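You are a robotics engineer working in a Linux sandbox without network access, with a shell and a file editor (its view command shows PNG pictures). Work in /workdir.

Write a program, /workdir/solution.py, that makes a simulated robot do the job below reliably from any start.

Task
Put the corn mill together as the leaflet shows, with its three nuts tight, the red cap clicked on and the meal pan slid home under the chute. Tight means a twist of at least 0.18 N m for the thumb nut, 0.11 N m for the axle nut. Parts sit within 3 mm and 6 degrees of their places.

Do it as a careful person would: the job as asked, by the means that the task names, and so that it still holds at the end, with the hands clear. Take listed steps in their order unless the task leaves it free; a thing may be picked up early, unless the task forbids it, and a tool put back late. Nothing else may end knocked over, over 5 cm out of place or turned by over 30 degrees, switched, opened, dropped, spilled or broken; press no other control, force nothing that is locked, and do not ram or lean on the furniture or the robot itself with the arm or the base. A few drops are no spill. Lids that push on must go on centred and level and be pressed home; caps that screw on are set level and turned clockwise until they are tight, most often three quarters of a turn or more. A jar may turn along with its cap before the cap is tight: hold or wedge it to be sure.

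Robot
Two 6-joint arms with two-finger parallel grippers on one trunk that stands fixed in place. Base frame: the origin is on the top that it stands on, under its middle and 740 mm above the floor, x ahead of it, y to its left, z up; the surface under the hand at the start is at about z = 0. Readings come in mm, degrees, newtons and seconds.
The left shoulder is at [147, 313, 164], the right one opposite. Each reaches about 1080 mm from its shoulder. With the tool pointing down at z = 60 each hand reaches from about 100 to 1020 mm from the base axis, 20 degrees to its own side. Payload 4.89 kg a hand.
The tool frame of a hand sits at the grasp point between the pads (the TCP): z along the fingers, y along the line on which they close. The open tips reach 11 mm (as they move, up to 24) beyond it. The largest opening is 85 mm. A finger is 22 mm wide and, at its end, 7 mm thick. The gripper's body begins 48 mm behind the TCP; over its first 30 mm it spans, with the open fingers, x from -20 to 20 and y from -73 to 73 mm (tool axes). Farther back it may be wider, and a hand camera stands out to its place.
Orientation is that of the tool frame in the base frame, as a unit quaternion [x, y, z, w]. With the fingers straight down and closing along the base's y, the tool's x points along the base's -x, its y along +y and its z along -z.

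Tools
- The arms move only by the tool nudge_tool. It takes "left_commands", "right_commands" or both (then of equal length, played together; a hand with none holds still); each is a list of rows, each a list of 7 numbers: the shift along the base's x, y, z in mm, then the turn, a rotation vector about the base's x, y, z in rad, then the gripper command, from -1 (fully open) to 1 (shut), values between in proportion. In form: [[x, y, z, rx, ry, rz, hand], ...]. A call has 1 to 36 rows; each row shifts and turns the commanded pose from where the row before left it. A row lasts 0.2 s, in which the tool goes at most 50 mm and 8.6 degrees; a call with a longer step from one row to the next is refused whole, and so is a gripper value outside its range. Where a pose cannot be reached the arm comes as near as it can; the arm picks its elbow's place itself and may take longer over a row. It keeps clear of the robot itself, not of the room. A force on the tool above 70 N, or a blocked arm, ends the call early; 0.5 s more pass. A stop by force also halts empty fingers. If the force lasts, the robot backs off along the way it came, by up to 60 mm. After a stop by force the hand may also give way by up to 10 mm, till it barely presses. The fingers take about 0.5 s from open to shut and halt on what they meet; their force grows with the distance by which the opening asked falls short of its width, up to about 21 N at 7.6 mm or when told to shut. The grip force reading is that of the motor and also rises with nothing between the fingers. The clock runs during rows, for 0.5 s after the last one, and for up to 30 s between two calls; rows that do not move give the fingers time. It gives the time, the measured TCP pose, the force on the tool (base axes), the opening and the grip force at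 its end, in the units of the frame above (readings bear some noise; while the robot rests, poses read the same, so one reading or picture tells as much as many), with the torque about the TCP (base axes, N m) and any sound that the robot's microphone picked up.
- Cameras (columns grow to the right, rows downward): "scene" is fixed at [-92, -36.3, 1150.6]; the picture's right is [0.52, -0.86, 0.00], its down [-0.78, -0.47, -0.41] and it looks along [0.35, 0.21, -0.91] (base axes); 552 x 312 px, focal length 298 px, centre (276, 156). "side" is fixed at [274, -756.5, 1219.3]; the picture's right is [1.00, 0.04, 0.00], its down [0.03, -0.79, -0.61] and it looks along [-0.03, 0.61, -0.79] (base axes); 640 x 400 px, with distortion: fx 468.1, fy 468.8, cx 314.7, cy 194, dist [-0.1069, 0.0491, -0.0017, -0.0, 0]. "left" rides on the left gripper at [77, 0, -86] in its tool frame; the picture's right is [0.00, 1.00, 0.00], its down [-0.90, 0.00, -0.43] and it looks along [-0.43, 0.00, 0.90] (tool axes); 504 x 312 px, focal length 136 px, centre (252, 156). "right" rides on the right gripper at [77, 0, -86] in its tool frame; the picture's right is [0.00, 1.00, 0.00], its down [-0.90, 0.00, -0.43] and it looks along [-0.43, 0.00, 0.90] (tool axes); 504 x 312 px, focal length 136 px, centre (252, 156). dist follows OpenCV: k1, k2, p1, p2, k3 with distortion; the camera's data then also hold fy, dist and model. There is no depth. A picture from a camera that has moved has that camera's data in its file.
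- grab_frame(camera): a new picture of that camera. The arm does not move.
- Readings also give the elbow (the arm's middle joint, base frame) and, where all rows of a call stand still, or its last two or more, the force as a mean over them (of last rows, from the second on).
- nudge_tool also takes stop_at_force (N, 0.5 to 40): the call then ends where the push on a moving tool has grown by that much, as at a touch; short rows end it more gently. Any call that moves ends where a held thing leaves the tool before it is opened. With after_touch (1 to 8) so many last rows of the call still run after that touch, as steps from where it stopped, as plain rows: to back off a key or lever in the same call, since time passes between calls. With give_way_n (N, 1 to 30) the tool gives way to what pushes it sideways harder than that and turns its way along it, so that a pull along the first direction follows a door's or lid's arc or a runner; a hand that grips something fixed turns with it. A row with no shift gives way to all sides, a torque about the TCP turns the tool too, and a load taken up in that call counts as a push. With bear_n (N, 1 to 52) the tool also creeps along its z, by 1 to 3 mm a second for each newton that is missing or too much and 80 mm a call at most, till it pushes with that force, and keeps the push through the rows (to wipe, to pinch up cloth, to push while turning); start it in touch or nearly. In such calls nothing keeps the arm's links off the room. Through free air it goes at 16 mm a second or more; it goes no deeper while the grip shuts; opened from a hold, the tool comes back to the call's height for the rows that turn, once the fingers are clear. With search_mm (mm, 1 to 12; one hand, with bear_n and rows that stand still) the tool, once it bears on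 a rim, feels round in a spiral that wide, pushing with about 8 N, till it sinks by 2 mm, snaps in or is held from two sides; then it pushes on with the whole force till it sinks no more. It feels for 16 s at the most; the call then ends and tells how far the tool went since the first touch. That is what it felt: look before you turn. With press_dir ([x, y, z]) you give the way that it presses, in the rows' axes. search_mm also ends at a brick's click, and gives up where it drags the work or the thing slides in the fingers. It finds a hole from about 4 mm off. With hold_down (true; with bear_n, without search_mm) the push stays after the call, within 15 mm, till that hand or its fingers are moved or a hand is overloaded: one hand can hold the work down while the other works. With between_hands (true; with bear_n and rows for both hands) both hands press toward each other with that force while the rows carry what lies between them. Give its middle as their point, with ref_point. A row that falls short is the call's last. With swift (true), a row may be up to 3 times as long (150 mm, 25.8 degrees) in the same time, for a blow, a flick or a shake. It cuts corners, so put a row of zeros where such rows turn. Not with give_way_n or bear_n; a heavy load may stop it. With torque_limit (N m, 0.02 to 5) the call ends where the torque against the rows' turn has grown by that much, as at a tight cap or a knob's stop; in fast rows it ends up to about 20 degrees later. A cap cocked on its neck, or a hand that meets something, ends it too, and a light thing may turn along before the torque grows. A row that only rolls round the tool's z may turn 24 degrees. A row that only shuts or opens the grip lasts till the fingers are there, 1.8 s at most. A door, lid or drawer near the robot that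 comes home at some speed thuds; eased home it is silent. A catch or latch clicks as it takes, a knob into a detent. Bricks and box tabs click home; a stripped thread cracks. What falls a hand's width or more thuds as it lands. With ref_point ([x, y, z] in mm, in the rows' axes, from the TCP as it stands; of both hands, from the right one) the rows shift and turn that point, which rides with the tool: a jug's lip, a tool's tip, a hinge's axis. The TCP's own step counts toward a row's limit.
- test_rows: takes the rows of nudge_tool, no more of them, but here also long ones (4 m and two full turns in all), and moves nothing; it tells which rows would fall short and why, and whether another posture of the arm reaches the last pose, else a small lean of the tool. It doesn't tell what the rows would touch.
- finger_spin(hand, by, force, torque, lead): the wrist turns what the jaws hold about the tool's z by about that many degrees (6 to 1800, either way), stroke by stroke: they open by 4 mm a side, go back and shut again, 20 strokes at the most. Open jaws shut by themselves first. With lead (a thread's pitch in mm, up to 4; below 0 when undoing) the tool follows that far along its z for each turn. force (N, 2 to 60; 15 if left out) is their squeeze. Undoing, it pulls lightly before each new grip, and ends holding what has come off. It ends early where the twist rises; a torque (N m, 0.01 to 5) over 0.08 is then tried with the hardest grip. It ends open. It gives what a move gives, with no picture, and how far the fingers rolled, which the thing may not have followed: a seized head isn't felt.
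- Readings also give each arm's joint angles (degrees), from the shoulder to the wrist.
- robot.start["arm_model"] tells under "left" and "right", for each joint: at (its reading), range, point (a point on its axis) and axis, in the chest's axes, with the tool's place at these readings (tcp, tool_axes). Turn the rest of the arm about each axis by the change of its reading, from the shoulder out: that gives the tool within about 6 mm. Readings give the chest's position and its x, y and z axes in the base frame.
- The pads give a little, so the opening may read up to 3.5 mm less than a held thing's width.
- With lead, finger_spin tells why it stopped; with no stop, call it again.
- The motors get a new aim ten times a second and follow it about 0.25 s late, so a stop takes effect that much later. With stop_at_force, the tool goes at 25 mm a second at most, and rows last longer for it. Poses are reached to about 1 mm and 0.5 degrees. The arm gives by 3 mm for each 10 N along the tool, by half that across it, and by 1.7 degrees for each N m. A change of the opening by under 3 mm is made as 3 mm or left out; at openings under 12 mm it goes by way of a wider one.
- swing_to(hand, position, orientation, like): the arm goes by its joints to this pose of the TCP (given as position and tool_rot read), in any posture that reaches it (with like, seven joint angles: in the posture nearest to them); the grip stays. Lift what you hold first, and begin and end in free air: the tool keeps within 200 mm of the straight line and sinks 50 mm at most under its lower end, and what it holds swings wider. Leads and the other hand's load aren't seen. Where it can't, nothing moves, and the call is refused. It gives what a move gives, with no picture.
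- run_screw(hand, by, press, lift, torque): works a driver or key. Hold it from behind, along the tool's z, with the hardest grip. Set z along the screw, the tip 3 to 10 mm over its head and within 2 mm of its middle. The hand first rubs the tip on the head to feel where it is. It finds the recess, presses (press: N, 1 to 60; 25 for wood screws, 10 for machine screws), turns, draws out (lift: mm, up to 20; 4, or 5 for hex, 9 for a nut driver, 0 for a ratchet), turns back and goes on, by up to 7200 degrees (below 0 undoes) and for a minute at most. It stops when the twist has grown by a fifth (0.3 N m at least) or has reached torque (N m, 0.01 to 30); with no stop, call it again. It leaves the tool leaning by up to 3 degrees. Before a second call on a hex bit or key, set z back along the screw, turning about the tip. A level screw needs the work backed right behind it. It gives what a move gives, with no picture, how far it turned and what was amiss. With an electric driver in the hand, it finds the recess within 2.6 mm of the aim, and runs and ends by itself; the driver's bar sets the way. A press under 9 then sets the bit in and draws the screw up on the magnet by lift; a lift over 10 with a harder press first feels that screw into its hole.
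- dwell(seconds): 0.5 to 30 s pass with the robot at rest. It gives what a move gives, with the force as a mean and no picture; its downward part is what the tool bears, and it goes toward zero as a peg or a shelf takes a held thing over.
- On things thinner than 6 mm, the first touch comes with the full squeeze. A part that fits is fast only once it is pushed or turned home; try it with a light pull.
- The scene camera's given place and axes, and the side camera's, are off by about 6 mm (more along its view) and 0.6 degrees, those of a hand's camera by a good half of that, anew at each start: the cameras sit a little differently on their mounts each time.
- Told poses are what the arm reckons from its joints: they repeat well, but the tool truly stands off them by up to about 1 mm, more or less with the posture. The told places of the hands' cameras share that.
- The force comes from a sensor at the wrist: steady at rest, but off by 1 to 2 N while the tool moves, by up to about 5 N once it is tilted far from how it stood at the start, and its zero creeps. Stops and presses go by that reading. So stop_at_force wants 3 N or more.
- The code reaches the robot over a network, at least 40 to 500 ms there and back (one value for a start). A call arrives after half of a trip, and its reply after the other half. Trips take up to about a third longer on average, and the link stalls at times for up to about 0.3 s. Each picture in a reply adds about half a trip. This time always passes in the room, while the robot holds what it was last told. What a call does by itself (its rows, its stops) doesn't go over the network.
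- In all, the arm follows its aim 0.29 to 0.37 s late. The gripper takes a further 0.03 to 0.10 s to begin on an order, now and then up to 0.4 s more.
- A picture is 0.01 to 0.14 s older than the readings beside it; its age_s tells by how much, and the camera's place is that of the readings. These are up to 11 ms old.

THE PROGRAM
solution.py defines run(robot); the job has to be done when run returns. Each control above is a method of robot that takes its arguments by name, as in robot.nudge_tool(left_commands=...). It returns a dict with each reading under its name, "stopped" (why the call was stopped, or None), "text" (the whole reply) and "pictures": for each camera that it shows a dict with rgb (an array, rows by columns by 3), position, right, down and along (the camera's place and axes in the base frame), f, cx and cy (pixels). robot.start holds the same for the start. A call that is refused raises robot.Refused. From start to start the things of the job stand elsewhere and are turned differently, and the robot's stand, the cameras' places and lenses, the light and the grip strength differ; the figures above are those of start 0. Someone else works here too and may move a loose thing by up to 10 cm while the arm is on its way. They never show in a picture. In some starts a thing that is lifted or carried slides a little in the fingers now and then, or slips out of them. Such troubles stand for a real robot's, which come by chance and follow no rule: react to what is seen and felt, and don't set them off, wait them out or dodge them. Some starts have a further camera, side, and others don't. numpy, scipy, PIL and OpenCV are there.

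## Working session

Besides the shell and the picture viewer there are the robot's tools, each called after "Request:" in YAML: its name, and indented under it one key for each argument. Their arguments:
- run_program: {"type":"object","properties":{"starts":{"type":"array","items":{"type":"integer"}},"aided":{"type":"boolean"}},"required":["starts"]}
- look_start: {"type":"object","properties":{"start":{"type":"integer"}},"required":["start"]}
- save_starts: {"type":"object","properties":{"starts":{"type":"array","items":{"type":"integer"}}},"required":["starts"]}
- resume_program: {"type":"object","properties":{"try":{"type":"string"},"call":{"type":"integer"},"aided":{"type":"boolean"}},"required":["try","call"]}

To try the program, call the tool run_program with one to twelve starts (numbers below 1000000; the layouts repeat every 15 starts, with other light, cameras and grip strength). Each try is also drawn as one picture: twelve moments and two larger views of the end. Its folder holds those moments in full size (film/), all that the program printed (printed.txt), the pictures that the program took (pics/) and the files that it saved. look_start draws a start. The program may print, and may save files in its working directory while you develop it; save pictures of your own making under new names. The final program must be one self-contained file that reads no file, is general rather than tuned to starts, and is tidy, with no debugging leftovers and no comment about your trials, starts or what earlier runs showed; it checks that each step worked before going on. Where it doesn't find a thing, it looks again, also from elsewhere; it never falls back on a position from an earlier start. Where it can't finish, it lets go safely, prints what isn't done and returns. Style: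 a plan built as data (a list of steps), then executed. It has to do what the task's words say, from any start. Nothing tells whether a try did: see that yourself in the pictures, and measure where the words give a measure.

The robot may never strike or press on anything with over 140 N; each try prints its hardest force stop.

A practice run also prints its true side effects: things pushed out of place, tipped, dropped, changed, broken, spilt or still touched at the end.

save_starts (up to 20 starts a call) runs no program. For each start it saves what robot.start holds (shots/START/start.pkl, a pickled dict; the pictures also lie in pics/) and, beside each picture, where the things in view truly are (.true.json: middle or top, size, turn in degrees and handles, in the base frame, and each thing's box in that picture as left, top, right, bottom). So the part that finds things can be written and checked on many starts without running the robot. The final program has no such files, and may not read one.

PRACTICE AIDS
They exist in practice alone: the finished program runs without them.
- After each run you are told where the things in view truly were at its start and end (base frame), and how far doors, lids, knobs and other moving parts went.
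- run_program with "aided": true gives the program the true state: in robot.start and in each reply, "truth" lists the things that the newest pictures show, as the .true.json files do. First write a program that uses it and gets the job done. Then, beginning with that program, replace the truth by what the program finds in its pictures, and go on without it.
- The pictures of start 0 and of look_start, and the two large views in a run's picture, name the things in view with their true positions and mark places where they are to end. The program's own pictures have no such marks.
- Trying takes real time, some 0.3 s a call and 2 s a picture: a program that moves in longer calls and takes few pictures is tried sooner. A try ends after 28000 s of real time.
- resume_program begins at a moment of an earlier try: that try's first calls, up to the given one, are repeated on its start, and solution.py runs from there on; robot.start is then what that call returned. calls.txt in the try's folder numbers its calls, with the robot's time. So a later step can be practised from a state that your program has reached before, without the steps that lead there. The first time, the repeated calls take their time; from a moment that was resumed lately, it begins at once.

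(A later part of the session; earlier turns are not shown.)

```bash
cd /workdir && cat src/35*
```

```text
# ---------------------------------------------------------------- pictures

def free_run(eye, rays, balls):
    """How far each ray runs before it meets one of the balls."""
    centres = balls[:, :3] - eye
    along = rays @ centres.T
    inside = along ** 2 - (centres ** 2).sum(1) + balls[:, 3] ** 2
    return np.where((inside > 0) & (along > 0), along - np.sqrt(abs(inside)), np.inf).min(-1)


def tinted(colours, tint):
    low, high = TINT_RANGES[tint]
    return np.clip(colours @ TINTS[tint], low, high) - low


class View:
    """A hand camera's picture with its colours balanced on the wood."""

    def __init__(self, picture, camera, body, fingers):
        self.camera, self.told = camera, pose(picture["position"])
        self.told[:3, :3] = Rotation.from_matrix(np.array([picture[axis] for axis in ("right", "down", "along")]).T).as_matrix()
        self.lens = np.array([[picture["f"], 0, picture["cx"] - 0.5], [0, picture["f"], picture["cy"] - 0.5], [0, 0, 1]])
        rgb = np.asarray(picture["rgb"], np.float32)
        red, green, blue = np.moveaxis(rgb, -1, 0)
        wood = (red > 1.03 * green) & (red < 1.4 * green) & (green > 1.12 * blue) & (green < 2 * blue) & (green > 60)
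        level = np.median(rgb[wood], 0) if wood.sum() > 500 else np.array([185, 155, 110])
        self.image = cv2.GaussianBlur((rgb / level).astype(np.float32), (0, 0), 0.5)
        height, width = red.shape
        columns, rows = np.meshgrid(np.arange(1.5, width, 4), np.arange(1.5, height, 4))
        rays = unit(np.stack([columns, rows, 1 + 0 * rows], -1) @ inverse(self.lens).T @ self.frame[:3, :3].T)
        free = np.where(np.isfinite(free_run(self.eye, rays, fingers)), 0, free_run(self.eye, rays, body))
        self.steepness = cv2.resize(np.maximum(-rays[..., 2], 0).astype(np.float32), (width, height))
        self.free = cv2.resize(free, (width, height), interpolation=cv2.INTER_NEAREST)
        self.free[[0, 1, -2, -1]] = self.free[:, [0, 1, -2, -1]] = 0

    @property
    def frame(self):
        return self.told @ self.camera.correction

    @property
    def eye(self):
        return self.frame[:3, 3]

    @property
    def bare(self):
        """Where the picture has the colour of the table."""
        red, green, blue = np.moveaxis(self.image, -1, 0)
        return (abs(red - green) < 0.13 * green) & (abs(blue - green) < 0.2 * green) & (green > 0.6)

    def project(self, points):
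        rays = carry(inverse(self.frame), points) @ self.lens.T
        return rays[..., :2] / np.maximum(rays[..., 2:], 1.0)

    def shows(self, points):
        pixels = np.clip(self.project(points) + 0.5, 0, np.array(self.free.shape[::-1]) - 1).astype(int)
        return self.free[pixels[..., 1], pixels[..., 0]] > length(points - self.eye)

    def colours(self, pixels):
        return cv2.remap(self.image, pixels.astype(np.float32), None, cv2.INTER_CUBIC, borderMode=cv2.BORDER_REPLICATE)


@dataclass
class Camera:
    """How a hand camera really sits, relative to where it is told to be."""
    correction: np.ndarray = field(default_factory=pose)


def hidden(points, eye, things):
    """Which points lie behind one of the things."""
    behind = np.zeros(len(points), bool)
    for thing in things:
        if off_segment(thing.pose[:3, 3], points.mean(0), eye) < thing.kind.extent + np.ptp(points, axis=0).max():
            steps = points[:, None] + unit(eye - points)[:, None] * np.geomspace(4, 200, 28)[:, None]
            behind |= (depth_off(thing.kind.solids, carry(inverse(thing.pose), steps)) < -0.7).any(1)
    return behind


# ---------------------------------------------------------------- fitting a shape to its edges

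EDGE_TRUST = 200.0
CAMERA_FREEDOM = (3, 3, 5, 0.35, 0.35, 0.35)


class EdgeSight:
    """The edge points of a thing that one view shows, and where it shows them."""

    def __init__(self, view, thing, others=()):
        edges, points = thing.kind.edges, carry(thing.pose, thing.kind.edges[:, :3])
        facing = (unit(view.eye - points) * (edges[:, 3:5] @ thing.pose[:3, :2].T)).sum(1)
        showing = view.shows(points) & ((edges[:, 6] == ALL_ROUND) | (edges[:, 6] * (facing - 0.05) > 0))
        if showing.any():
            showing[showing] = ~hidden(points[showing], view.eye, others if thing.kind.becomes else [thing, *others])
        self.view, self.edges, self.share = view, edges[showing], showing.mean()

    def measure(self, frame, reach):
        """The points, how far (px) the picture's edge lies outside each, its contrast, and px per mm of a point's shift."""
        view, points = self.view, carry(frame, self.edges[:, :3])
        normals = self.edges[:, 3:5] @ frame[:3, :2].T
        pixels = view.project(points)
        slopes = (view.project(points[:, None] + 0.01 * np.eye(3)) - pixels[:, None]) / 0.01
        along = unit(np.einsum("nk,nkj->nj", np.cross(frame[:3, 2], normals), slopes))
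        across = along[:, ::-1] * [1, -1]
        across *= np.sign(np.einsum("nk,nkj,nj->n", normals, slopes, across))[:, None]
        offsets = np.arange(-reach - 1, reach + 1.01, 0.25)
        profile = np.einsum("nsc,nc->ns", view.colours(pixels[:, None] + offsets[:, None] * across[:, None]),
                            TINTS[self.edges[:, 5].astype(int)])
        drop, offsets = profile[:, :-6] - profile[:, 6:], offsets[3:-3]
        peaked = (drop[:, 1:-1] >= drop[:, :-2]) & (drop[:, 1:-1] > drop[:, 2:])
        best = 1 + np.argmax(peaked * drop[:, 1:-1] * np.exp(-0.5 * (offsets[1:-1] / reach) ** 2), 1)
        before, peak, after = (drop[np.arange(len(best)), best + k] for k in (-1, 0, 1))
        offset = offsets[best] + np.clip(0.125 * (after - before) / np.maximum(2 * peak - before - after, 1e-6), -0.25, 0.25)
        contrast = np.clip((peak - 0.06) / 0.3, 0, 1) * peaked[np.arange(len(best)), best - 1]
        return points, offset, contrast, np.einsum("nkj,nj->nk", slopes, across)


def sensitivity(frame, points, gains):
    """Pixels per mm and per degree, for shifts and turns of points about a frame's own axes."""
    gains = gains @ frame[:3, :3]
    return np.hstack([gains, np.radians(np.cross(carry(inverse(frame), points), gains))])


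def fit(thing, views, freedom, others=(), reach=3.0, pivot=None, camera=None):
    """The thing moved onto its edges in the views, with how well it then matches.

    freedom gives the likely shifts and turns along the axes of the pivot frame (its own by default).
    With a camera, that camera's correction is fitted along with it.
    """
    pivot = thing.pose if pivot is None else pivot
    spread = np.array([*freedom, *(CAMERA_FREEDOM if camera else ())], float) + 1e-3
    change, placed = np.zeros(len(spread)), thing
    if camera:
        change[6:] = [*camera.correction[:3, 3], *np.degrees(turn_between(pose(), camera.correction))]
    for turn, width in enumerate((reach, reach, (reach + 1.25) / 2, 1.5, 1.25, 1.25)):
        if turn in (0, 3):
            sights = [sight for sight in (EdgeSight(view, placed, others) for view in views) if len(sight.edges)]
            if not sights:
                return replace(thing, match=0.0)
        normal, pull, agreement = np.diag(spread ** -2), -change / spread ** 2, []
        for sight in sights:
            points, offset, contrast, gains = sight.measure(placed.pose, round(width * 4) / 4)
            rows = sensitivity(pivot, points, gains)
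            if camera:
                rows = np.hstack([rows, -sensitivity(sight.view.frame, points, gains)])
            weight = contrast / (1 + (offset / (0.35 * width)) ** 2) ** 2 * EDGE_TRUST / max(len(points), 30)
            normal, pull = normal + rows.T @ (rows * weight[:, None]), pull + rows.T @ (weight * offset)
            agreement.append(contrast * np.exp(-(offset / 0.7) ** 2))
        change += np.linalg.solve(normal, pull)
        placed = replace(thing, pose=pivot @ small_pose(change) @ inverse(pivot) @ thing.pose)
        if camera:
            camera.correction = small_pose(change[6:])
    agreement = np.concatenate(agreement)
    one_view = np.where(thing.kind.edges[:, 6] == ALL_ROUND, 1, 0.5).sum()
    return replace(placed, match=agreement.sum() / max(len(agreement), one_view))


def standing(kind, shift=8.0, turn=8.0, rise=0.0):
    """The freedom of a thing that stands level."""
    return shift, shift, rise, 0, 0, turn if kind.period else 0


# ---------------------------------------------------------------- finding things on the table

TABLE = np.array([[-60.0, -720], [700, 720]])
FOUND = 0.3
FEET = [drum(76, 0, 100, (60, 420)), drum(76, 0, 100, (60, -420)), *STAND]


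def around(frame, reach):
    """The square piece of the table round a frame."""
    return frame[:2, 3] + reach * np.array([[-1], [1]])


class Map:
    """The views laid over one another on level planes, on a grid of the table."""

    def __init__(self, views, cell, blockers=(), area=TABLE):
        self.views, self.cell, self.layers, self.corner = views, cell, {}, area[0]
        self.size = tuple(np.ceil((area[1] - area[0]) / cell).astype(int))
        self.weights = []
        for view in views:
            clear = np.isinf(view.free).astype(np.uint8)
            for corners in (corners for thing in blockers for corners in outlines(thing)):
                cv2.fillConvexPoly(clear, cv2.convexHull(np.clip(view.project(corners), -3e3, 3e3).astype(np.int32)), 0)
            self.weights.append(clear * view.steepness ** 8 * np.float32(300 / max(view.eye[2], 200)) ** 2)
        columns, rows = np.meshgrid(*map(np.arange, self.size))
        ground = np.dstack([self.corner[0] + cell * columns, self.corner[1] + cell * rows, 5 + 0 * rows])
        self.free = depth_off(FEET, ground) > 12
        for thing in blockers:
            self.free &= depth_off(thing.kind.solids[:1], carry(inverse(thing.pose), ground)) > 6

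    def overlay(self, z, amounts):
        """The mean at that height of an amount that is given for each view's pixels, and where it is seen at all."""
        total = np.zeros((*self.size[::-1], 2), np.float32)
        grid = np.array([[self.cell, 0, self.corner[0]], [0, self.cell, self.corner[1]], [0, 0, z], [0, 0, 1]])
        for view, weight, amount in zip(self.views, self.weights, amounts):
            total += cv2.warpPerspective(np.dstack([amount * weight, weight]).astype(np.float32),
                                         view.lens @ inverse(view.frame)[:3] @ grid, self.size, flags=cv2.INTER_LINEAR | cv2.WARP_INVERSE_MAP)
        seen = total[..., 1] > 0.01
        return np.where(seen, total[..., 0] / (total[..., 1] + 1e-9), 0), seen

    def layer(self, z, tint):
        if (z, tint) not in self.layers:
            self.layers[z, tint] = self.overlay(z, (tinted(view.image, tint) for view in self.views))
        return self.layers[z, tint]

    def table_top(self):
        """The corners of the outline round the bare wood."""
        bare, _ = self.overlay(0, (view.bare for view in self.views))
        wide = cv2.morphologyEx((bare > 0.6).astype(np.uint8), cv2.MORPH_OPEN, np.ones((int(30 / self.cell),) * 2))
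        _, patches, sizes, _ = cv2.connectedComponentsWithStats(wide)
        largest = patches == 1 + sizes[1:, cv2.CC_STAT_AREA].argmax()
        return self.corner + self.cell * cv2.boxPoints(cv2.minAreaRect(cv2.findNonZero(largest.astype(np.uint8))))

    def candidates(self, kind, count):
        """The poses at which the kind's edges fit best."""
        edges = kind.edges[kind.edges[:, 6] != NEAR_SIDE]
        span = length(edges[:, :2]).max()
        inset, half = np.clip(span / 25, 2.6, 6), int(span / self.cell) + 5
        best, best_yaw = np.full(self.size[::-1], -1.0), np.zeros(self.size[::-1])
        for yaw in np.arange(0, kind.period or 1, min(np.degrees(1.6 * inset / span), 15)):
            turned, scores = pose(yaw=yaw)[:2, :2].T, []
            for z, tint in np.unique(edges[:, [2, 5]], axis=0):
                group = edges[(edges[:, 2] == z) & (edges[:, 5] == tint)]
                amount, seen = self.layer(z, int(tint))
                score = 0
                for way, unseen in ((1, 0), (-1, tinted(np.ones(3), int(tint)) + 0.3)):
                    kernel = np.zeros((2 * half + 1,) * 2, np.float32)
                    cells = np.round((group[:, :2] - way * inset * group[:, 3:5]) @ turned / self.cell).astype(int) + half
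                    np.add.at(kernel, (cells[:, 1], cells[:, 0]), way / len(group))
                    score = score + cv2.filter2D(amount + np.float32(unseen) * ~seen, -1, kernel, borderType=cv2.BORDER_REPLICATE)
                scores.append(np.clip(score, 0, 1) ** (len(group) / len(edges)) if span < 60 else score * len(group) / len(edges))
            score = np.prod(scores, 0) if span < 60 else np.sum(scores, 0)
            best_yaw[score > best] = yaw
            best = np.maximum(best, score)
        best[~self.free] = -1
        found = []
        for _ in range(count):
            row, column = np.unravel_index(best.argmax(), best.shape)
            at = self.corner + self.cell * np.array([column, row])
            found.append(Thing(kind, pose((*at, 0), best_yaw[row, column]), best[row, column]))
            cv2.circle(best, (int(column), int(row)), int(max(span, 20) / self.cell), -1, -1)
        return found


def outlines(thing):
    """For each of a thing's solids, points whose hull encloses it."""
    ring = np.stack([np.cos(np.arange(12) * np.pi / 6), np.sin(np.arange(12) * np.pi / 6)], -1)
    for x, y, half_x, half_y, r0, r1, z0, z1, _ in thing.kind.solids:
        rims = [np.c_[(x, y) + np.sign(ring.round(3)) * (half_x, half_y) + (r + 2) * ring, np.full(12, z)] for r, z in ((r0, z0), (r1, z1))]
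        yield carry(thing.pose, np.vstack(rims))


def best_views(thing, views, count, others=()):
    """The views that show a thing largest and most from above."""
    middle, points = carry(thing.pose, (0, 0, thing.kind.height)), carry(thing.pose, thing.kind.edges[::5, :3])
    worth = [(view.shows(points) & ~hidden(points, view.eye, others)).mean() * unit(view.eye - middle)[2] ** 2
             / length(view.eye - middle) for view in views]
    return [views[k] for k in np.argsort(worth)[::-1][:count] if worth[k] > 0.3 * max(worth)]


def crowd(a, b):
    """Whether two things would have to share room."""
    if gap(a.pose, b.pose) > a.kind.radius + b.kind.radius:
        return False
    small, large = sorted((a, b), key=lambda thing: thing.kind.radius)
    ground = small.kind.balls[small.kind.balls[:, 2] < 5, :3] * [1, 1, 0.6]
    return depth_off(large.kind.solids, carry(inverse(large.pose) @ small.pose, ground)).min() < 1


def spot_parts(views, wanted, known, area=TABLE, fallen=False):
    """The best matches for a list of kinds, in the room that the known things leave; with fallen, also for them lying."""
    table, guesses = Map(views, 2.0, known, area), []
    for kind in [*dict.fromkeys(wanted), *(kind for kind in FALLEN if fallen and kind.part in wanted)]:
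        for guess in table.candidates(kind, kind.count + (2 if kind.radius > 40 else 6)):
            for yaw in (0, 180)[:(guess.match > 0.05) * (2 if kind.becomes and kind.period else 1)]:
                turned = replace(guess, pose=guess.pose @ pose(yaw=yaw))
                guesses.append(fit(turned, best_views(guess, views, 4, known), standing(kind), known, reach=2))
    found, wanted = [], [kind.part for kind in wanted]
    for guess in sorted(guesses, key=lambda guess: -guess.match - 0.1 * (guess.kind.part.radius > 40)):
        if guess.match > FOUND and guess.kind.part in wanted and not any(crowd(guess, thing) for thing in [*found, *known]):
            found.append(replace(guess, doubt=1.0))
            wanted.remove(guess.kind.part)
    return found
```

```bash
cd /workdir && cat src/40* src/50*
```

```text
# ---------------------------------------------------------------- driving an arm

ROWS_A_CALL = 36
FALLEN_SHORT = 8.0


class Arm:
    """One arm with its hand: what it reads and its basic moves."""

    def __init__(self, robot, side, readings):
        self.robot, self.side, self.readings = robot, side, readings
        self.opening, self.aim, self.load, self.heard_click = self.width, self.pose, None, False

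    @property
    def pose(self):
        frame = pose(self.readings[f"{self.side}_position"])
        frame[:3, :3] = Rotation.from_quat(self.readings[f"{self.side}_tool_rot"]).as_matrix()
        return frame

    @property
    def joints(self):
        return np.array(self.readings[f"{self.side}_joint angles"], float)[[0, 1, 3, 4, 5, 6]]

    @property
    def width(self):
        return self.readings[f"{self.side}_gripper_width"]

    @property
    def force(self):
        return np.array(self.readings[f"{self.side}_contact_force"], float)

    @property
    def twist(self):
        return self.readings[f"{self.side}_torque"][2]

    @property
    def roll_room(self):
        """How far the wrist can still turn clockwise and anticlockwise."""
        roll = SIDES[self.side] * self.joints[5]
        return JOINT_HIGH[5] + roll, JOINT_HIGH[5] - roll

    def call(self, control, **arguments):
        try:
            reply = getattr(self.robot, control)(**arguments)
        except self.robot.Refused as refusal:
            raise Setback(f"{control} was refused: {refusal}") from refusal
        self.readings.update(reply)
        self.heard_click |= any(sound in str(reply.get("heard")) for sound in ("snap", "click"))
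        return reply

    def commands(self, start, poses):
        hand = float(np.clip(1 - 2 * self.opening / FULL_OPENING, -1, 1))
        rows = [[*(b[:3, 3] - a[:3, 3]), *turn_between(a, b), hand] for a, b in zip([start, *poses], poses)]
        return np.array(rows).tolist()

    def can_follow(self, poses):
        """Whether the robot itself finds all the poses in reach, from one to the next."""
        poses = list(poses)[::-1][::len(poses) // ROWS_A_CALL + 1][::-1]
        return "fall short" not in self.call("test_rows", **{f"{self.side}_commands": self.commands(self.aim, poses)})["text"]

    def follow(self, poses, **options):
        """Runs through the poses, a row each, and returns why it stopped early, if it did."""
        rows, stopped = self.commands(self.aim, poses), None
        while rows and not stopped:
            stopped = self.call("nudge_tool", **{f"{self.side}_commands": rows[:ROWS_A_CALL]}, **options)["stopped"]
            rows = rows[ROWS_A_CALL:]
        if not stopped and "bear_n" not in options and length(self.pose[:3, 3] - poses[-1][:3, 3]) > FALLEN_SHORT:
            stopped = "it fell short"
        self.aim = self.pose if stopped or "bear_n" in options else poses[-1]
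        return stopped

    def move(self, goal, step=40.0, **options):
        return self.follow(line(self.aim, goal, step), **options)

    def stay(self, rows=1, **options):
        return self.follow([self.aim] * rows, **options)

    def open_to(self, opening):
        self.opening = opening
        return self.stay()

    def align(self, goal, within=0.3):
        """Comes down on a pose from the same side each time, which takes up the play in the joints."""
        outward = unit((goal[:3, 3] - [60, 420 * SIDES[self.side], 0]) * [1, 1, 0])
        above = shifted(goal, 2 * np.cross(UP, outward) + 3 * UP)
        for _ in range(3):
            stopped = self.follow([*line(self.aim, above, 25), above, goal])
            self.aim = self.pose
            if stopped or gap(self.pose, goal) < within:
                break
        return stopped


# ---------------------------------------------------------------- the work place

# Camera places (x, y on the arm's own side, z), with the hand's yaw and tilt, for looking over the table.
SURVEY = [(400, 130, 300, 0, 0), (170, 150, 300, 0, 10), (250, 350, 300, 0, 20), (430, 420, 300, 0, 0), (230, 580, 300, 0, 25)]
FURTHER = [(100, 620, 300, 60, 20), (400, 600, 300, 0, 0), (560, 330, 340, 180, 0), (330, 250, 280, 90, 0), (120, 220, 280, 0, 25),
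           (200, 20, 300, 0, 10), (400, 0, 320, 180, 0)]
# Tool places (x, z) and yaws over the mill, for calibrating a camera.
CALIBRATION = [(0, 215, 0), (0, 215, 90), (0, 215, 180), (0, 215, 270), (100, 140, 0), (-100, 140, 180)]
# The tool's distances, leans and yaws for looking at one place on the table.
ROUND = [(back, tilt, yaw) for back, tilt in ((165, 0), (250, 0), (230, 25), (230, -25)) for yaw in (0, 90, 180, 270)]
MOVED_BY, BOUNCED_BY = 150.0, 220.0


def camera_over(at, yaw, tilt):
    """The tool pose that puts the hand's camera at a point."""
    tool = pose(yaw=yaw, pitch=180 + tilt)
    return shifted(tool, np.array(at) - carry(tool, CAMERA_AT))


@dataclass
class Load:
    """A part in the fingers, with its pose in the tool frame and the pose in which it stood."""
    kind: Kind
    pose: np.ndarray
    origin: np.ndarray

    @property
    def balls(self):
        return np.c_[carry(self.pose, self.kind.balls[:, :3]), self.kind.balls[:, 3]]


class Cell:
    """The robot and what it knows of the things round it."""

    def __init__(self, robot):
        self.robot, self.readings = robot, dict(robot.start)
        self.arms = {side: Arm(robot, side, self.readings) for side in SIDES}
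        self.cameras = {side: Camera() for side in SIDES}
        self.mill = self.leaflet = None
        self.mill_for, self.loose, self.fitted, self.table_points, self.attempted, self.lost = {}, [], [], [], [], []

    @property
    def fixed(self):
        return [thing for thing in (self.mill, self.leaflet, *self.fitted) if thing]

    @property
    def things(self):
        return self.fixed + self.loose

    @property
    def joints(self):
        return {side: arm.joints for side, arm in self.arms.items()}

    @property
    def unfitted(self):
        return [kind for kind in PARTS for _ in range(kind.count - sum(thing.kind is kind for thing in self.fitted))]

    def part(self, kind):
        return next(thing for thing in self.fitted if thing.kind is kind)

    def others(self, thing):
        return [other for other in self.things if other is not thing]

    def space(self, side, without=None):
        return Space(side, self.others(without), self.arms[OTHER[side]].joints)

    def view(self, side, picture):
        arm = self.arms[side]
        return View(picture, self.cameras[side], *robot_balls(side, arm.joints, self.arms[OTHER[side]].joints, arm.width))

    def look(self, side):
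        return self.view(side, self.robot.grab_frame(camera=side)["pictures"][side])

    def path(self, side, goal):
        """A free path to a tool pose or to joint angles; None if there is none."""
        arm = self.arms[side]
        joints = joints_for(side, goal)[0] if np.ndim(goal) == 2 else goal
        opening, load = (arm.width, arm.load.balls) if arm.load else (arm.opening, None)
        return self.space(side).route(arm.joints, joints, opening, load)

    def travel(self, side, path):
        arm = self.arms[side]
        if path is None:
            raise Setback(f"the {side} arm has no free path")
        stopped = len(path) and arm.follow([*path, path[-1]])
        if stopped:
            raise Setback(f"the {side} arm did not arrive: {stopped}")

    def go(self, side, goal):
        self.travel(side, self.path(side, goal))

    def retreat_for(self, side, park):
        """The posture that an arm has to be in for the other one to reach its park; None if none will do."""
        arm, other = self.arms[side], self.arms[OTHER[side]]
        for retreat in (arm.joints, *(parked(side, *place) for place in PARKS)):
            if (Space(other.side, self.things, retreat).route(other.joints, park, other.opening) is not None
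                    and self.path(side, retreat) is not None):
                return retreat
        return None

    def make_way(self, side, park=None):
        """Parks the other arm, so that this one can work."""
        park = parked(OTHER[side]) if park is None else park
        retreat = self.retreat_for(side, park)
        if retreat is None:
            raise Setback("the arms are in each other's way")
        self.go(side, retreat)
        self.go(OTHER[side], park)

    def has_paths(self, plan, shift):
        """Whether the arm can get to the part, and with it to its goal shifted by so much."""
        thing, side, opening = plan.thing, plan.side, open_width(plan.thing.kind)
        retreat, space = self.retreat_for(side, plan.park), Space(side, self.others(thing), plan.park)
        if retreat is None:
            return False
        over_part = joints_for(side, hover(space, thing.pose @ plan.grasp, opening))[0]
        over_goal = joints_for(side, shifted(plan.goal @ plan.grasp, shift))[0]
        load = Load(thing.kind, inverse(plan.grasp), thing.pose)
        return (Space(side, self.things, plan.park).route(retreat, over_part, opening) is not None
                and space.route(over_part, over_goal, thing.kind.hold.width, load.balls) is not None)

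    def path_to_part(self, plan):
        """Gets both arms ready for a plan; returns the path to over its part, or None if the robot would not go down to it."""
        side, arm, grasp = plan.side, self.arms[plan.side], plan.thing.pose @ plan.grasp
        self.make_way(side, plan.park)
        arm.open_to(open_width(plan.thing.kind))
        over = hover(self.space(side, plan.thing), grasp, arm.opening)
        path = self.path(side, over)
        return path if path is not None and arm.can_follow([*path, *line(over, grasp, 25)]) else None

    def choose(self, plans, shift):
        """Takes the hand over a part by the best plan, shunning those like ones that came to nothing; None if none works."""
        plans, blocked = [plan for plan in plans if sum(plan.likeness(other) == 1 for other in self.attempted) < 3], []
        for _ in range(min(len(plans), 16)):
            plan = max(plans, key=lambda plan: plan.worth - 3 * sum(map(plan.likeness, self.attempted))
                       - 8 * sum(plan.likeness(other) for other in blocked if np.allclose(other.park, plan.park)))
            path = self.path_to_part(plan) if self.has_paths(plan, shift) else None
            if path is not None:
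                self.attempted.append(plan)
                self.travel(plan.side, path)
                return plan
            blocked.append(plan)
            plans = [other for other in plans if other is not plan]
        return None

    def look_from(self, side, tools, count=np.inf):
        """Views from those of the tool poses that can be reached, up to a count."""
        views = []
        for tool in tools:
            if len(views) < count and self.space(side).room_at(tool, self.arms[side].opening)[0] > 8:
                try:
                    self.go(side, tool)
                    views.append(self.look(side))
                except Setback:
                    continue
        return views

    def look_over(self, side, places):
        sign = SIDES[side]
        return self.look_from(side, [camera_over((x, y * sign, z), yaw * sign, tilt) for x, y, z, yaw, tilt in places])

    def find_mill(self):
        """Finds the mill and the leaflet that stands behind it."""
        views = [self.view(side, self.robot.start["pictures"][side]) for side in SIDES]
        for side, y in (("left", 0), ("left", 250), ("right", 250), (None, None)):
            table = Map(views, 4.0)
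            mill = table.candidates(MILL, 1)[0]
            leaflets = [found for found in table.candidates(LEAFLET, 8) if gap(found.pose, mill.pose) < 400]
            if mill.match > (0.33 if side else 0.2) and leaflets and leaflets[0].match > 0.5:
                self.mill, self.leaflet = replace(mill, doubt=8), replace(leaflets[0], doubt=10)
                return
            if side:
                self.make_way(side)
                views += self.look_over(side, [(330, y, 470, 0, 0)])
        raise Stuck("the mill and its leaflet were not found")

    def calibrate(self, side):
        """Finds how the hand's camera sits and where the mill is for this arm; returns views of its side of the table."""
        self.make_way(side)
        tools = np.array([self.mill.pose @ pose((x, 0, z), yaw, 180) for x, z, yaw in CALIBRATION])
        near = self.look_from(side, tools[np.argsort(-np.nan_to_num(joints_for(side, tools)[:, 5]))])
        wide, camera, fits = self.look_over(side, SURVEY), self.cameras[side], []
        closer = Map(near, 3.0, area=around(self.mill.pose, 240)).candidates(MILL, 1)[0]
        for mill in (self.mill, closer, replace(closer, pose=closer.pose @ pose(yaw=180))):
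            camera.correction = pose()
            for views, reach in ((near, 5), (near + wide[:2], 2)):
                mill = fit(mill, views, standing(MILL, rise=0.7), reach=reach, camera=camera)
            fits.append((mill, camera.correction))
        mill, camera.correction = max(fits, key=lambda found: found[0].match)
        if len(near) < 3 or mill.match < 0.4:
            raise Stuck(f"the {side} camera could not be calibrated on the mill")
        self.mill_for[side], self.mill = mill.pose, replace(mill, doubt=0)
        return near + wide

    def prepare(self):
        """Calibrates both cameras and finds everything."""
        self.find_mill()
        views = [view for side in SIDES for view in self.calibrate(side)]
        leaflet = fit(self.leaflet, best_views(self.leaflet, views, 5), standing(LEAFLET), reach=4)
        self.leaflet = replace(leaflet, doubt=3) if leaflet.match > 0.4 else self.leaflet
        self.survey(views)
        self.table_points = [thing.pose[:2, 3] for thing in self.things]

    def survey(self, views=()):
        """Finds the loose parts in the views, and looks from other places while any is missing."""
        views, fallen = list(views), not views
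        rounds = [(side, places) for places in ((FURTHER,) if views else (SURVEY, FURTHER)) for side in SIDES]
        for side, places in [*rounds, (None, None)]:
            if len(views) > len(SURVEY):
                self.loose = spot_parts(views, self.unfitted, self.fixed, fallen=fallen)
                if len(self.loose) == len(self.unfitted):
                    return
            if side:
                self.make_way(side)
                views += self.look_over(side, places)

    def search(self, side, kind, places):
        """Looks for a lost part, standing or fallen, round the places where it was."""
        places = np.array([place[:2, 3] for place in places])
        stops, views = np.linspace(places[0], places[-1], int(length(places[-1] - places[0]) / 150) + 1), []
        self.arms[side].open_to(FULL_OPENING)
        for stop in stops:
            tools = [pose((*stop, 0), yaw, 180 + tilt) @ pose((0, 0, -back)) for back, tilt, yaw in ROUND]
            views += self.look_from(side, tools, 4 if len(stops) < 3 else 2)
        area = np.array([places.min(0) - BOUNCED_BY, places.max(0) + BOUNCED_BY])
        self.loose += spot_parts(views, [kind.part], self.things, area, fallen=True) if views else []

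    def review(self, side, view, target):
        """Follows the loose parts in a view to where they are now; says whether the target is still in its place."""
        in_place = False
        for thing in sorted(self.loose, key=lambda thing: thing is not target):
            others = self.others(thing)
            if thing is not target and (gap(thing.pose, target.pose) > 220 or EdgeSight(view, thing, others).share < 0.9):
                continue
            seen = fit(thing, [view], standing(thing.kind), others)
            if seen.match > FOUND:
                in_place |= thing is target
            else:
                found = spot_parts([view], [thing.kind], others, around(thing.pose, MOVED_BY + thing.kind.radius))
                if not found and thing is target:
                    self.loose.remove(thing)
                    self.lost.append((side, thing.kind, [thing.pose]))
                    raise Setback(f"the {thing.kind.name} is no longer where it was")
                seen = found[0] if found else thing
            thing.pose = seen.pose
        return in_place
```

```bash
cd /workdir && cat src/60* src/80*
```

```text
# ---------------------------------------------------------------- taking and setting down

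TOUCH, TUG = 4.0, 14.0


def holds(arm):
    return arm.load is not None and arm.load.kind.hold.width - 4.5 < arm.width < arm.load.kind.hold.width + 3


def held_pose(arm):
    return arm.pose @ arm.load.pose


def foot_of(arm):
    """The height of the held part's foot."""
    return held_pose(arm)[2, 3]


def tool_for(arm, part_pose):
    return part_pose @ inverse(arm.load.pose)


def come_down(arm, over, goal, gently):
    """Goes down the line from over to goal, feeling its way over the last stretch; returns whether it met something."""
    if arm.aim[2, 3] > goal[2, 3] + gently + 5 and arm.move(toward(goal, over, gently), 30):
        return True
    return bool(arm.move(goal, 5, stop_at_force=TOUCH + 1))


def pick(cell, plan):
    """Grips the part under the hand and lifts it."""
    side, thing, kind = plan.side, plan.thing, plan.thing.kind
    arm, views = cell.arms[side], [cell.look(side)]
    if not cell.review(side, views[0], thing):
        raise Setback(f"the {kind.name} has been moved")
    grasp, space = thing.pose @ plan.grasp, cell.space(side, thing)
    if room_over(space, grasp[None], arm.opening).max() < -2:
        raise Setback(f"something is in the way of the {kind.name}")
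    over = hover(space, grasp, arm.opening)
    if come_down(arm, over, grasp, kind.height - kind.hold.low + 8):
        raise Setback(f"the fingers met something over the {kind.name}")
    views.append(cell.look(side))
    seen = fit(thing, views, standing(kind, rise=0.5), cell.others(thing))
    if kind in LOOKALIKE:
        tell_apart(cell, thing, seen, views)
    if seen.match < FOUND or gap(seen.pose, thing.pose) > FINGER_ROOM / 2:
        raise Setback(f"the {kind.name} is not between the fingers")
    arm.open_to(0)
    held = squared_up(inverse(arm.pose) @ seen.pose, plan.grasp, kind)
    arm.load = Load(kind, held, arm.pose @ held)
    cell.loose.remove(thing)
    if not holds(arm):
        raise Setback(f"the {kind.name} was not gripped")
    eased = toward(grasp, over, 12)
    stopped = arm.follow([*line(grasp, eased, 6), *line(eased, over, 30)])
    if stopped or not holds(arm):
        raise Setback(f"the {kind.name} did not come up with the hand")
    check_hold(arm, cell.look(side))


def tell_apart(cell, thing, seen, views):
    """Swaps a part's name with its lookalike's if close views show that they were mixed up."""
    rival = fit(replace(thing, kind=LOOKALIKE[thing.kind]), views, standing(thing.kind, rise=0.5), cell.others(thing))
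    twins = [other for other in cell.loose if other.kind is rival.kind]
    if twins and rival.match > seen.match:
        min(twins, key=lambda other: other.match).kind = thing.kind
        thing.kind, thing.pose, thing.match = rival.kind, rival.pose, 1.0
        raise Setback(f"that is a {rival.kind.name}")


def squared_up(held, grasp, kind):
    """A part's pose in the tool frame once the closing pads have centred it, and turned it if it has flats."""
    if kind.hold.spots == Hold.spots:
        return shifted(held, (0, -held[1, 3], 0))
    held = inverse(grasp) @ pose((grasp @ held)[:3, 3])
    return shifted(held, (0, -carry(held, (grasp[0, 3], 0, 0))[1], 0))


def seen_in_fingers(arm, view, slide, freedom):
    """The held part fitted in a view, beginning that far down the fingers, and how far down it then lies."""
    kind, held = arm.load.kind, held_pose(arm)
    pads = arm.pose @ pose((0, 0, tip_reach(kind.hold.width) - 4))
    swing = 3.0 if kind.radius > 40 else 0.5
    seen = fit(Thing(kind, shifted(held, slide * pads[:3, 2])), [view], (0.3, 0.2, freedom, 0, swing, 0.3), reach=5, pivot=pads)
    return seen, (inverse(pads) @ seen.pose @ inverse(held) @ pads)[2, 3]


def check_hold(arm, view):
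    """Makes sure that the held part has not slid far down the fingers."""
    (near, _), *lower = (seen_in_fingers(arm, view, slide, 2.5) for slide in (0, 7, 14, 21))
    far, slide = max(lower, key=lambda found: found[0].match)
    if slide > 5 and far.match > max(near.match + 0.1, FOUND):
        arm.load.pose = inverse(arm.pose) @ far.pose
        raise Setback(f"the {arm.load.kind.name} has slid down the fingers")


def measure_load(cell, side):
    """Looks at the held part, which may have slid or swung a little between the pads; returns the view."""
    arm, view = cell.arms[side], cell.look(side)
    check_hold(arm, view)
    (slid, slide), (in_place, _) = (seen_in_fingers(arm, view, 0, freedom) for freedom in (2.5, 0.1))
    if not holds(arm) or slid.match < 0.08:
        raise Setback(f"the {arm.load.kind.name} does not sit in the fingers as it did")
    arm.load.pose = inverse(arm.pose) @ (slid if slide > 2 else in_place).pose
    return view


def let_go(cell, side):
    """Opens the fingers and draws them straight up."""
    arm = cell.arms[side]
    kind, arm.load = arm.load.kind, None
    arm.open_to(max(kind.hold.width + 10, arm.width + 6))
    withdraw(cell, side)


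def withdraw(cell, side):
    """Raises the hand clear of whatever stands under it; says whether it came up freely."""
    arm = cell.arms[side]
    arm.aim, options = arm.pose, {}
    if gap(arm.aim, cell.mill.pose) < 130:
        top = max(thing.pose[2, 3] + thing.kind.height for thing in [cell.mill, *cell.fitted])
        foot = foot_of(arm) if arm.load else arm.aim[2, 3] - tip_reach(arm.width)
        goal, options = raised(arm.aim, max(top + 12 - foot, 0)), {"stop_at_force": TUG} if arm.load else {}
    else:
        goal = hover(cell.space(side), arm.aim, arm.width) if arm.aim[2, 3] < TRAVEL_HEIGHT - 30 else arm.aim
    eased = raised(arm.aim, 1)
    return goal[2, 3] < eased[2, 3] or not arm.follow([eased, *line(eased, goal, 25), goal], **options)


def set_down(cell, side, goal):
    """Stands the held part on the table, pressing a large one level if it has swung in the fingers."""
    arm = cell.arms[side]
    kind = arm.load.kind
    tool = tool_for(arm, goal)
    over = hover(cell.space(side), tool, open_width(kind))
    path = cell.path(side, over)
    cell.travel(side, cell.path(side, toward(tool, over, 70)) if path is None else path)
    if not come_down(arm, over, raised(tool, 8), 25):
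        arm.move(raised(tool, -22), 2, stop_at_force=TOUCH)
    if kind.radius > 40 and foot_of(arm) > 5:
        arm.move(tool, 2, stop_at_force=TUG)
    if not holds(arm) or foot_of(arm) > 15:
        raise Setback(f"the {kind.name} did not reach the table")
    let_go(cell, side)
    cell.loose.append(Thing(kind, goal))


def free_spots(cell, thing):
    """Poses on the table, between the things that stood on it, with the most room round the part first."""
    hull = cv2.convexHull(np.array(cell.table_points, np.float32))
    places = [(x, y, 0) for x in range(150, 500, 20) for y in range(-400, 401, 20)
              if cv2.pointPolygonTest(hull, (x, y), True) > 25]
    yaws = range(0, thing.kind.period, 45) if thing.kind.radius > 45 else [0]
    spots = np.array([pose(at, yaw) for at in places for yaw in yaws])
    ground = balls_at(spots, thing.kind.balls[thing.kind.balls[:, 2] < 5])[..., :3]
    room = depth_off(FEET, ground).min(1) - 60
    for other in cell.others(thing):
        room = np.minimum(room, depth_off(other.kind.solids, carry(inverse(other.pose), ground)).min(1))
    worth = np.minimum(room, 60) - length(spots[:, :2, 3] - thing.pose[:2, 3]) / 40
    chosen = []
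    for spot in spots[room > 22][np.argsort(-worth[room > 22])]:
        if len(chosen) < 24 and all(gap(spot, other) > 45 or spot[:, 0] @ other[:, 0] < 0.1 for other in chosen):
            chosen.append(spot)
    return chosen


def turns_of(kind, spot):
    """The ways round in which a part can stand at a spot."""
    return np.array([spot @ pose(yaw=yaw) for yaw in range(0, 360, kind.period if kind.radius > 45 else 30)])


def stage(cell, thing, suits=lambda moved: True):
    """Moves a part to a free spot that suits, with the hand leaning if need be; says whether it found a way."""
    spots = list(itertools.islice((spot for spot in free_spots(cell, thing) if suits(replace(thing, pose=spot))), 5))
    for tilt in TILTS if spots else ():
        goals = np.vstack([turns_of(thing.kind, spot) for spot in spots])
        plan = cell.choose(carries(thing, cell.things, cell.joints, goals, rises(70), tilt), 70 * UP)
        if plan:
            pick(cell, plan)
            set_down(cell, plan.side, plan.goal)
            return True
    return False


def upright_carries(cell, thing, things, tilt):
    """The ways to give a fallen part its quarter turn on the way to a free spot."""
    kind = thing.kind.becomes
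    goals = [turns_of(kind, spot) @ inverse(thing.kind.turn) for spot in free_spots(cell, Thing(kind, thing.pose))[:4]]
    return carries(thing, things, cell.joints, np.vstack(goals), rises(70), tilt) if goals else []


def stand_up(cell, thing):
    """Takes a fallen part with the hand leaning one way and sets it down leaning the other; says whether it found a way."""
    for tilt in RIGHTING_TILTS:
        plan = cell.choose(upright_carries(cell, thing, cell.things, tilt), 70 * UP)
        if plan:
            pick(cell, plan)
            arm, goal = cell.arms[plan.side], plan.goal @ thing.kind.turn
            arm.load = Load(thing.kind.becomes, arm.load.pose @ thing.kind.turn, goal)
            set_down(cell, plan.side, goal)
            return True
    return False


def hindrances(cell, part):
    """The loose things that stand in the way of the best grasps that a part would have without them."""
    kind, others = part.kind, [thing for thing in cell.loose if thing is not part]
    for tilt in TILTS:
        plans = carries(part, cell.fixed, cell.joints, part.pose[None], rises(70), tilt)
        blocking = [[thing for thing in others
                     if room_over(Space(plan.side, [thing], plan.park), (part.pose @ plan.grasp)[None], open_width(kind)).max() <= 0]
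                    for plan in sorted(plans, key=lambda plan: -plan.worth)[:8]]
        if any(blocking):
            return list(dict.fromkeys(thing for things in sorted(blocking, key=len) for thing in things))
    return []


def put_back(cell, side):
    """Stands the held part where it came from or, failing that, on a free spot."""
    arm = cell.arms[side]
    kind, origin = arm.load.kind, arm.load.origin
    goals = [pose((*origin[:2, 3], 0), yaw_of(origin))]
    for spot in free_spots(cell, Thing(kind, origin))[:6]:
        turns = turns_of(kind, spot)
        room = room_along(cell.space(side), tool_for(arm, turns), rises(70), open_width(kind))
        if room.max() > 3:
            goals.append(turns[room.argmax()])
    for goal in goals:
        try:
            return set_down(cell, side, goal)
        except Setback:
            if not holds(arm):
                raise
            withdraw(cell, side)
    raise Stuck(f"there is no room to put the {kind.name} down")


def clear_hands(cell):
    """Gets both hands empty and clear of the things."""
    for side, arm in cell.arms.items():
        if arm.load and not holds(arm):
            cell.lost.append((side, arm.load.kind, [arm.load.origin, held_pose(arm)]))
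            let_go(cell, side)
        elif not withdraw(cell, side) and arm.load:
            name = arm.load.kind.name
            let_go(cell, side)
            raise Stuck(f"the {name} is jammed on the mill")
        elif arm.load:
            put_back(cell, side)


# ---------------------------------------------------------------- the job

STUDS = (STUD_SPAN, -STUD_SPAN)
PLAN = [
    Step(PAN, slide_in, (-73, 0, 10)),
    Step(THRUST_RING, drop_on, (0, 0, 63), AXLE_TOP, lowest=121),
    Step(SLEEVE, slip_on, (0, 0, 71), AXLE_TOP),
    Step(CONE, drop_on, (0, 0, 74), AXLE_TOP, lowest=124),
    Step(WORM, slip_on, (0, 0, 98), AXLE_TOP),
    Step(BURR_RING, slip_on, (0, 0, 80), AXLE_TOP, yaw=90),
    Step(HOPPER, slip_on, (0, 0, 92), AXLE_TOP, yaw=90),
    *(Step(SPACER, slip_on, (0, y, 97), STUD_TOP) for y in STUDS),
    *(Step(THUMB_NUT, screw_on, (0, y, 105), STUD_TOP, lowest=111, pitch=1.0, twist=0.18) for y in STUDS),
    Step(COLLAR, slip_on, (0, 0, 136), AXLE_TOP),
    Step(CRANK, slip_on, (0, 0, 152), AXLE_TOP),
    Step(AXLE_NUT, screw_on, (0, 0, 173), AXLE_TOP, lowest=180, pitch=1.25, twist=0.11),
    Step(GRIP, slip_on, (PIN_SPAN, 0, 161), PIN_TOP),
    Step(CAP, click_on, (PIN_SPAN, 0, 202), PIN_TOP, lowest=205),
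]
ATTEMPTS = 10


def fetch(cell, step):
    """Takes the step's part in a grasp in which it can be fitted; returns the side of the arm that holds it."""
    seats, shifts = alike(step.kind, step.seat_pose(cell.mill.pose)), step.shifts(cell.mill.pose)

    def plans_for(thing, things):
        if thing.kind.becomes:
            return upright_carries(cell, thing, things, RIGHTING_TILTS[0])
        return carries(thing, things, cell.joints, seats, shifts, all_round=step.pitch > 0)

    for _ in range(6):
        if not any(thing.kind.part is step.kind for thing in cell.loose):
            cell.survey()
        parts = sorted((thing for thing in cell.loose if thing.kind.part is step.kind), key=lambda thing: thing.kind is not step.kind)
        if not parts:
            raise Stuck(f"the {step.kind.name} was not found")
        plan = cell.choose([plan for part in parts if part.kind is step.kind for plan in plans_for(part, cell.things)], shifts[-1])
        if plan:
            pick(cell, plan)
            return plan.side
        if not (any(stand_up(cell, part) for part in parts if part.kind.becomes)
                or any(stage(cell, part, lambda moved: plans_for(moved, cell.others(part))) for part in parts)
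                or any(stage(cell, thing) for thing in hindrances(cell, parts[0]))):
            break
    raise Stuck(f"the {step.kind.name} cannot be reached")


def carry_out(cell, step):
    """Does one step, beginning it anew after each setback; returns the side of the arm that did it."""
    cell.attempted.clear()
    for attempt in range(ATTEMPTS):
        try:
            if attempt:
                clear_hands(cell)
            while cell.lost:
                cell.search(*cell.lost.pop())
            side = fetch(cell, step)
            cell.fitted.append(Thing(step.kind, step.skill(cell, side, step), doubt=0))
            return side
        except Setback as setback:
            print(f"{step.kind.name}: {setback}")
    raise Stuck(f"the {step.kind.name} could not be fitted")


def stand_back(cell):
    """Leaves both hands empty and away from the mill."""
    try:
        clear_hands(cell)
        for side in SIDES:
            cell.make_way(side)
    except (Stuck, Setback) as reason:
        print(f"The hands could not be parked: {reason}")


def run(robot):
    cell, todo = Cell(robot), list(PLAN)
    try:
        cell.prepare()
        while todo:
            carry_out(cell, todo[0])
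            todo.pop(0)
    except (Stuck, Setback) as reason:
        print(f"Not done: {', '.join(step.kind.name for step in todo)} ({reason})")
    if cell.mill:
        stand_back(cell)
```

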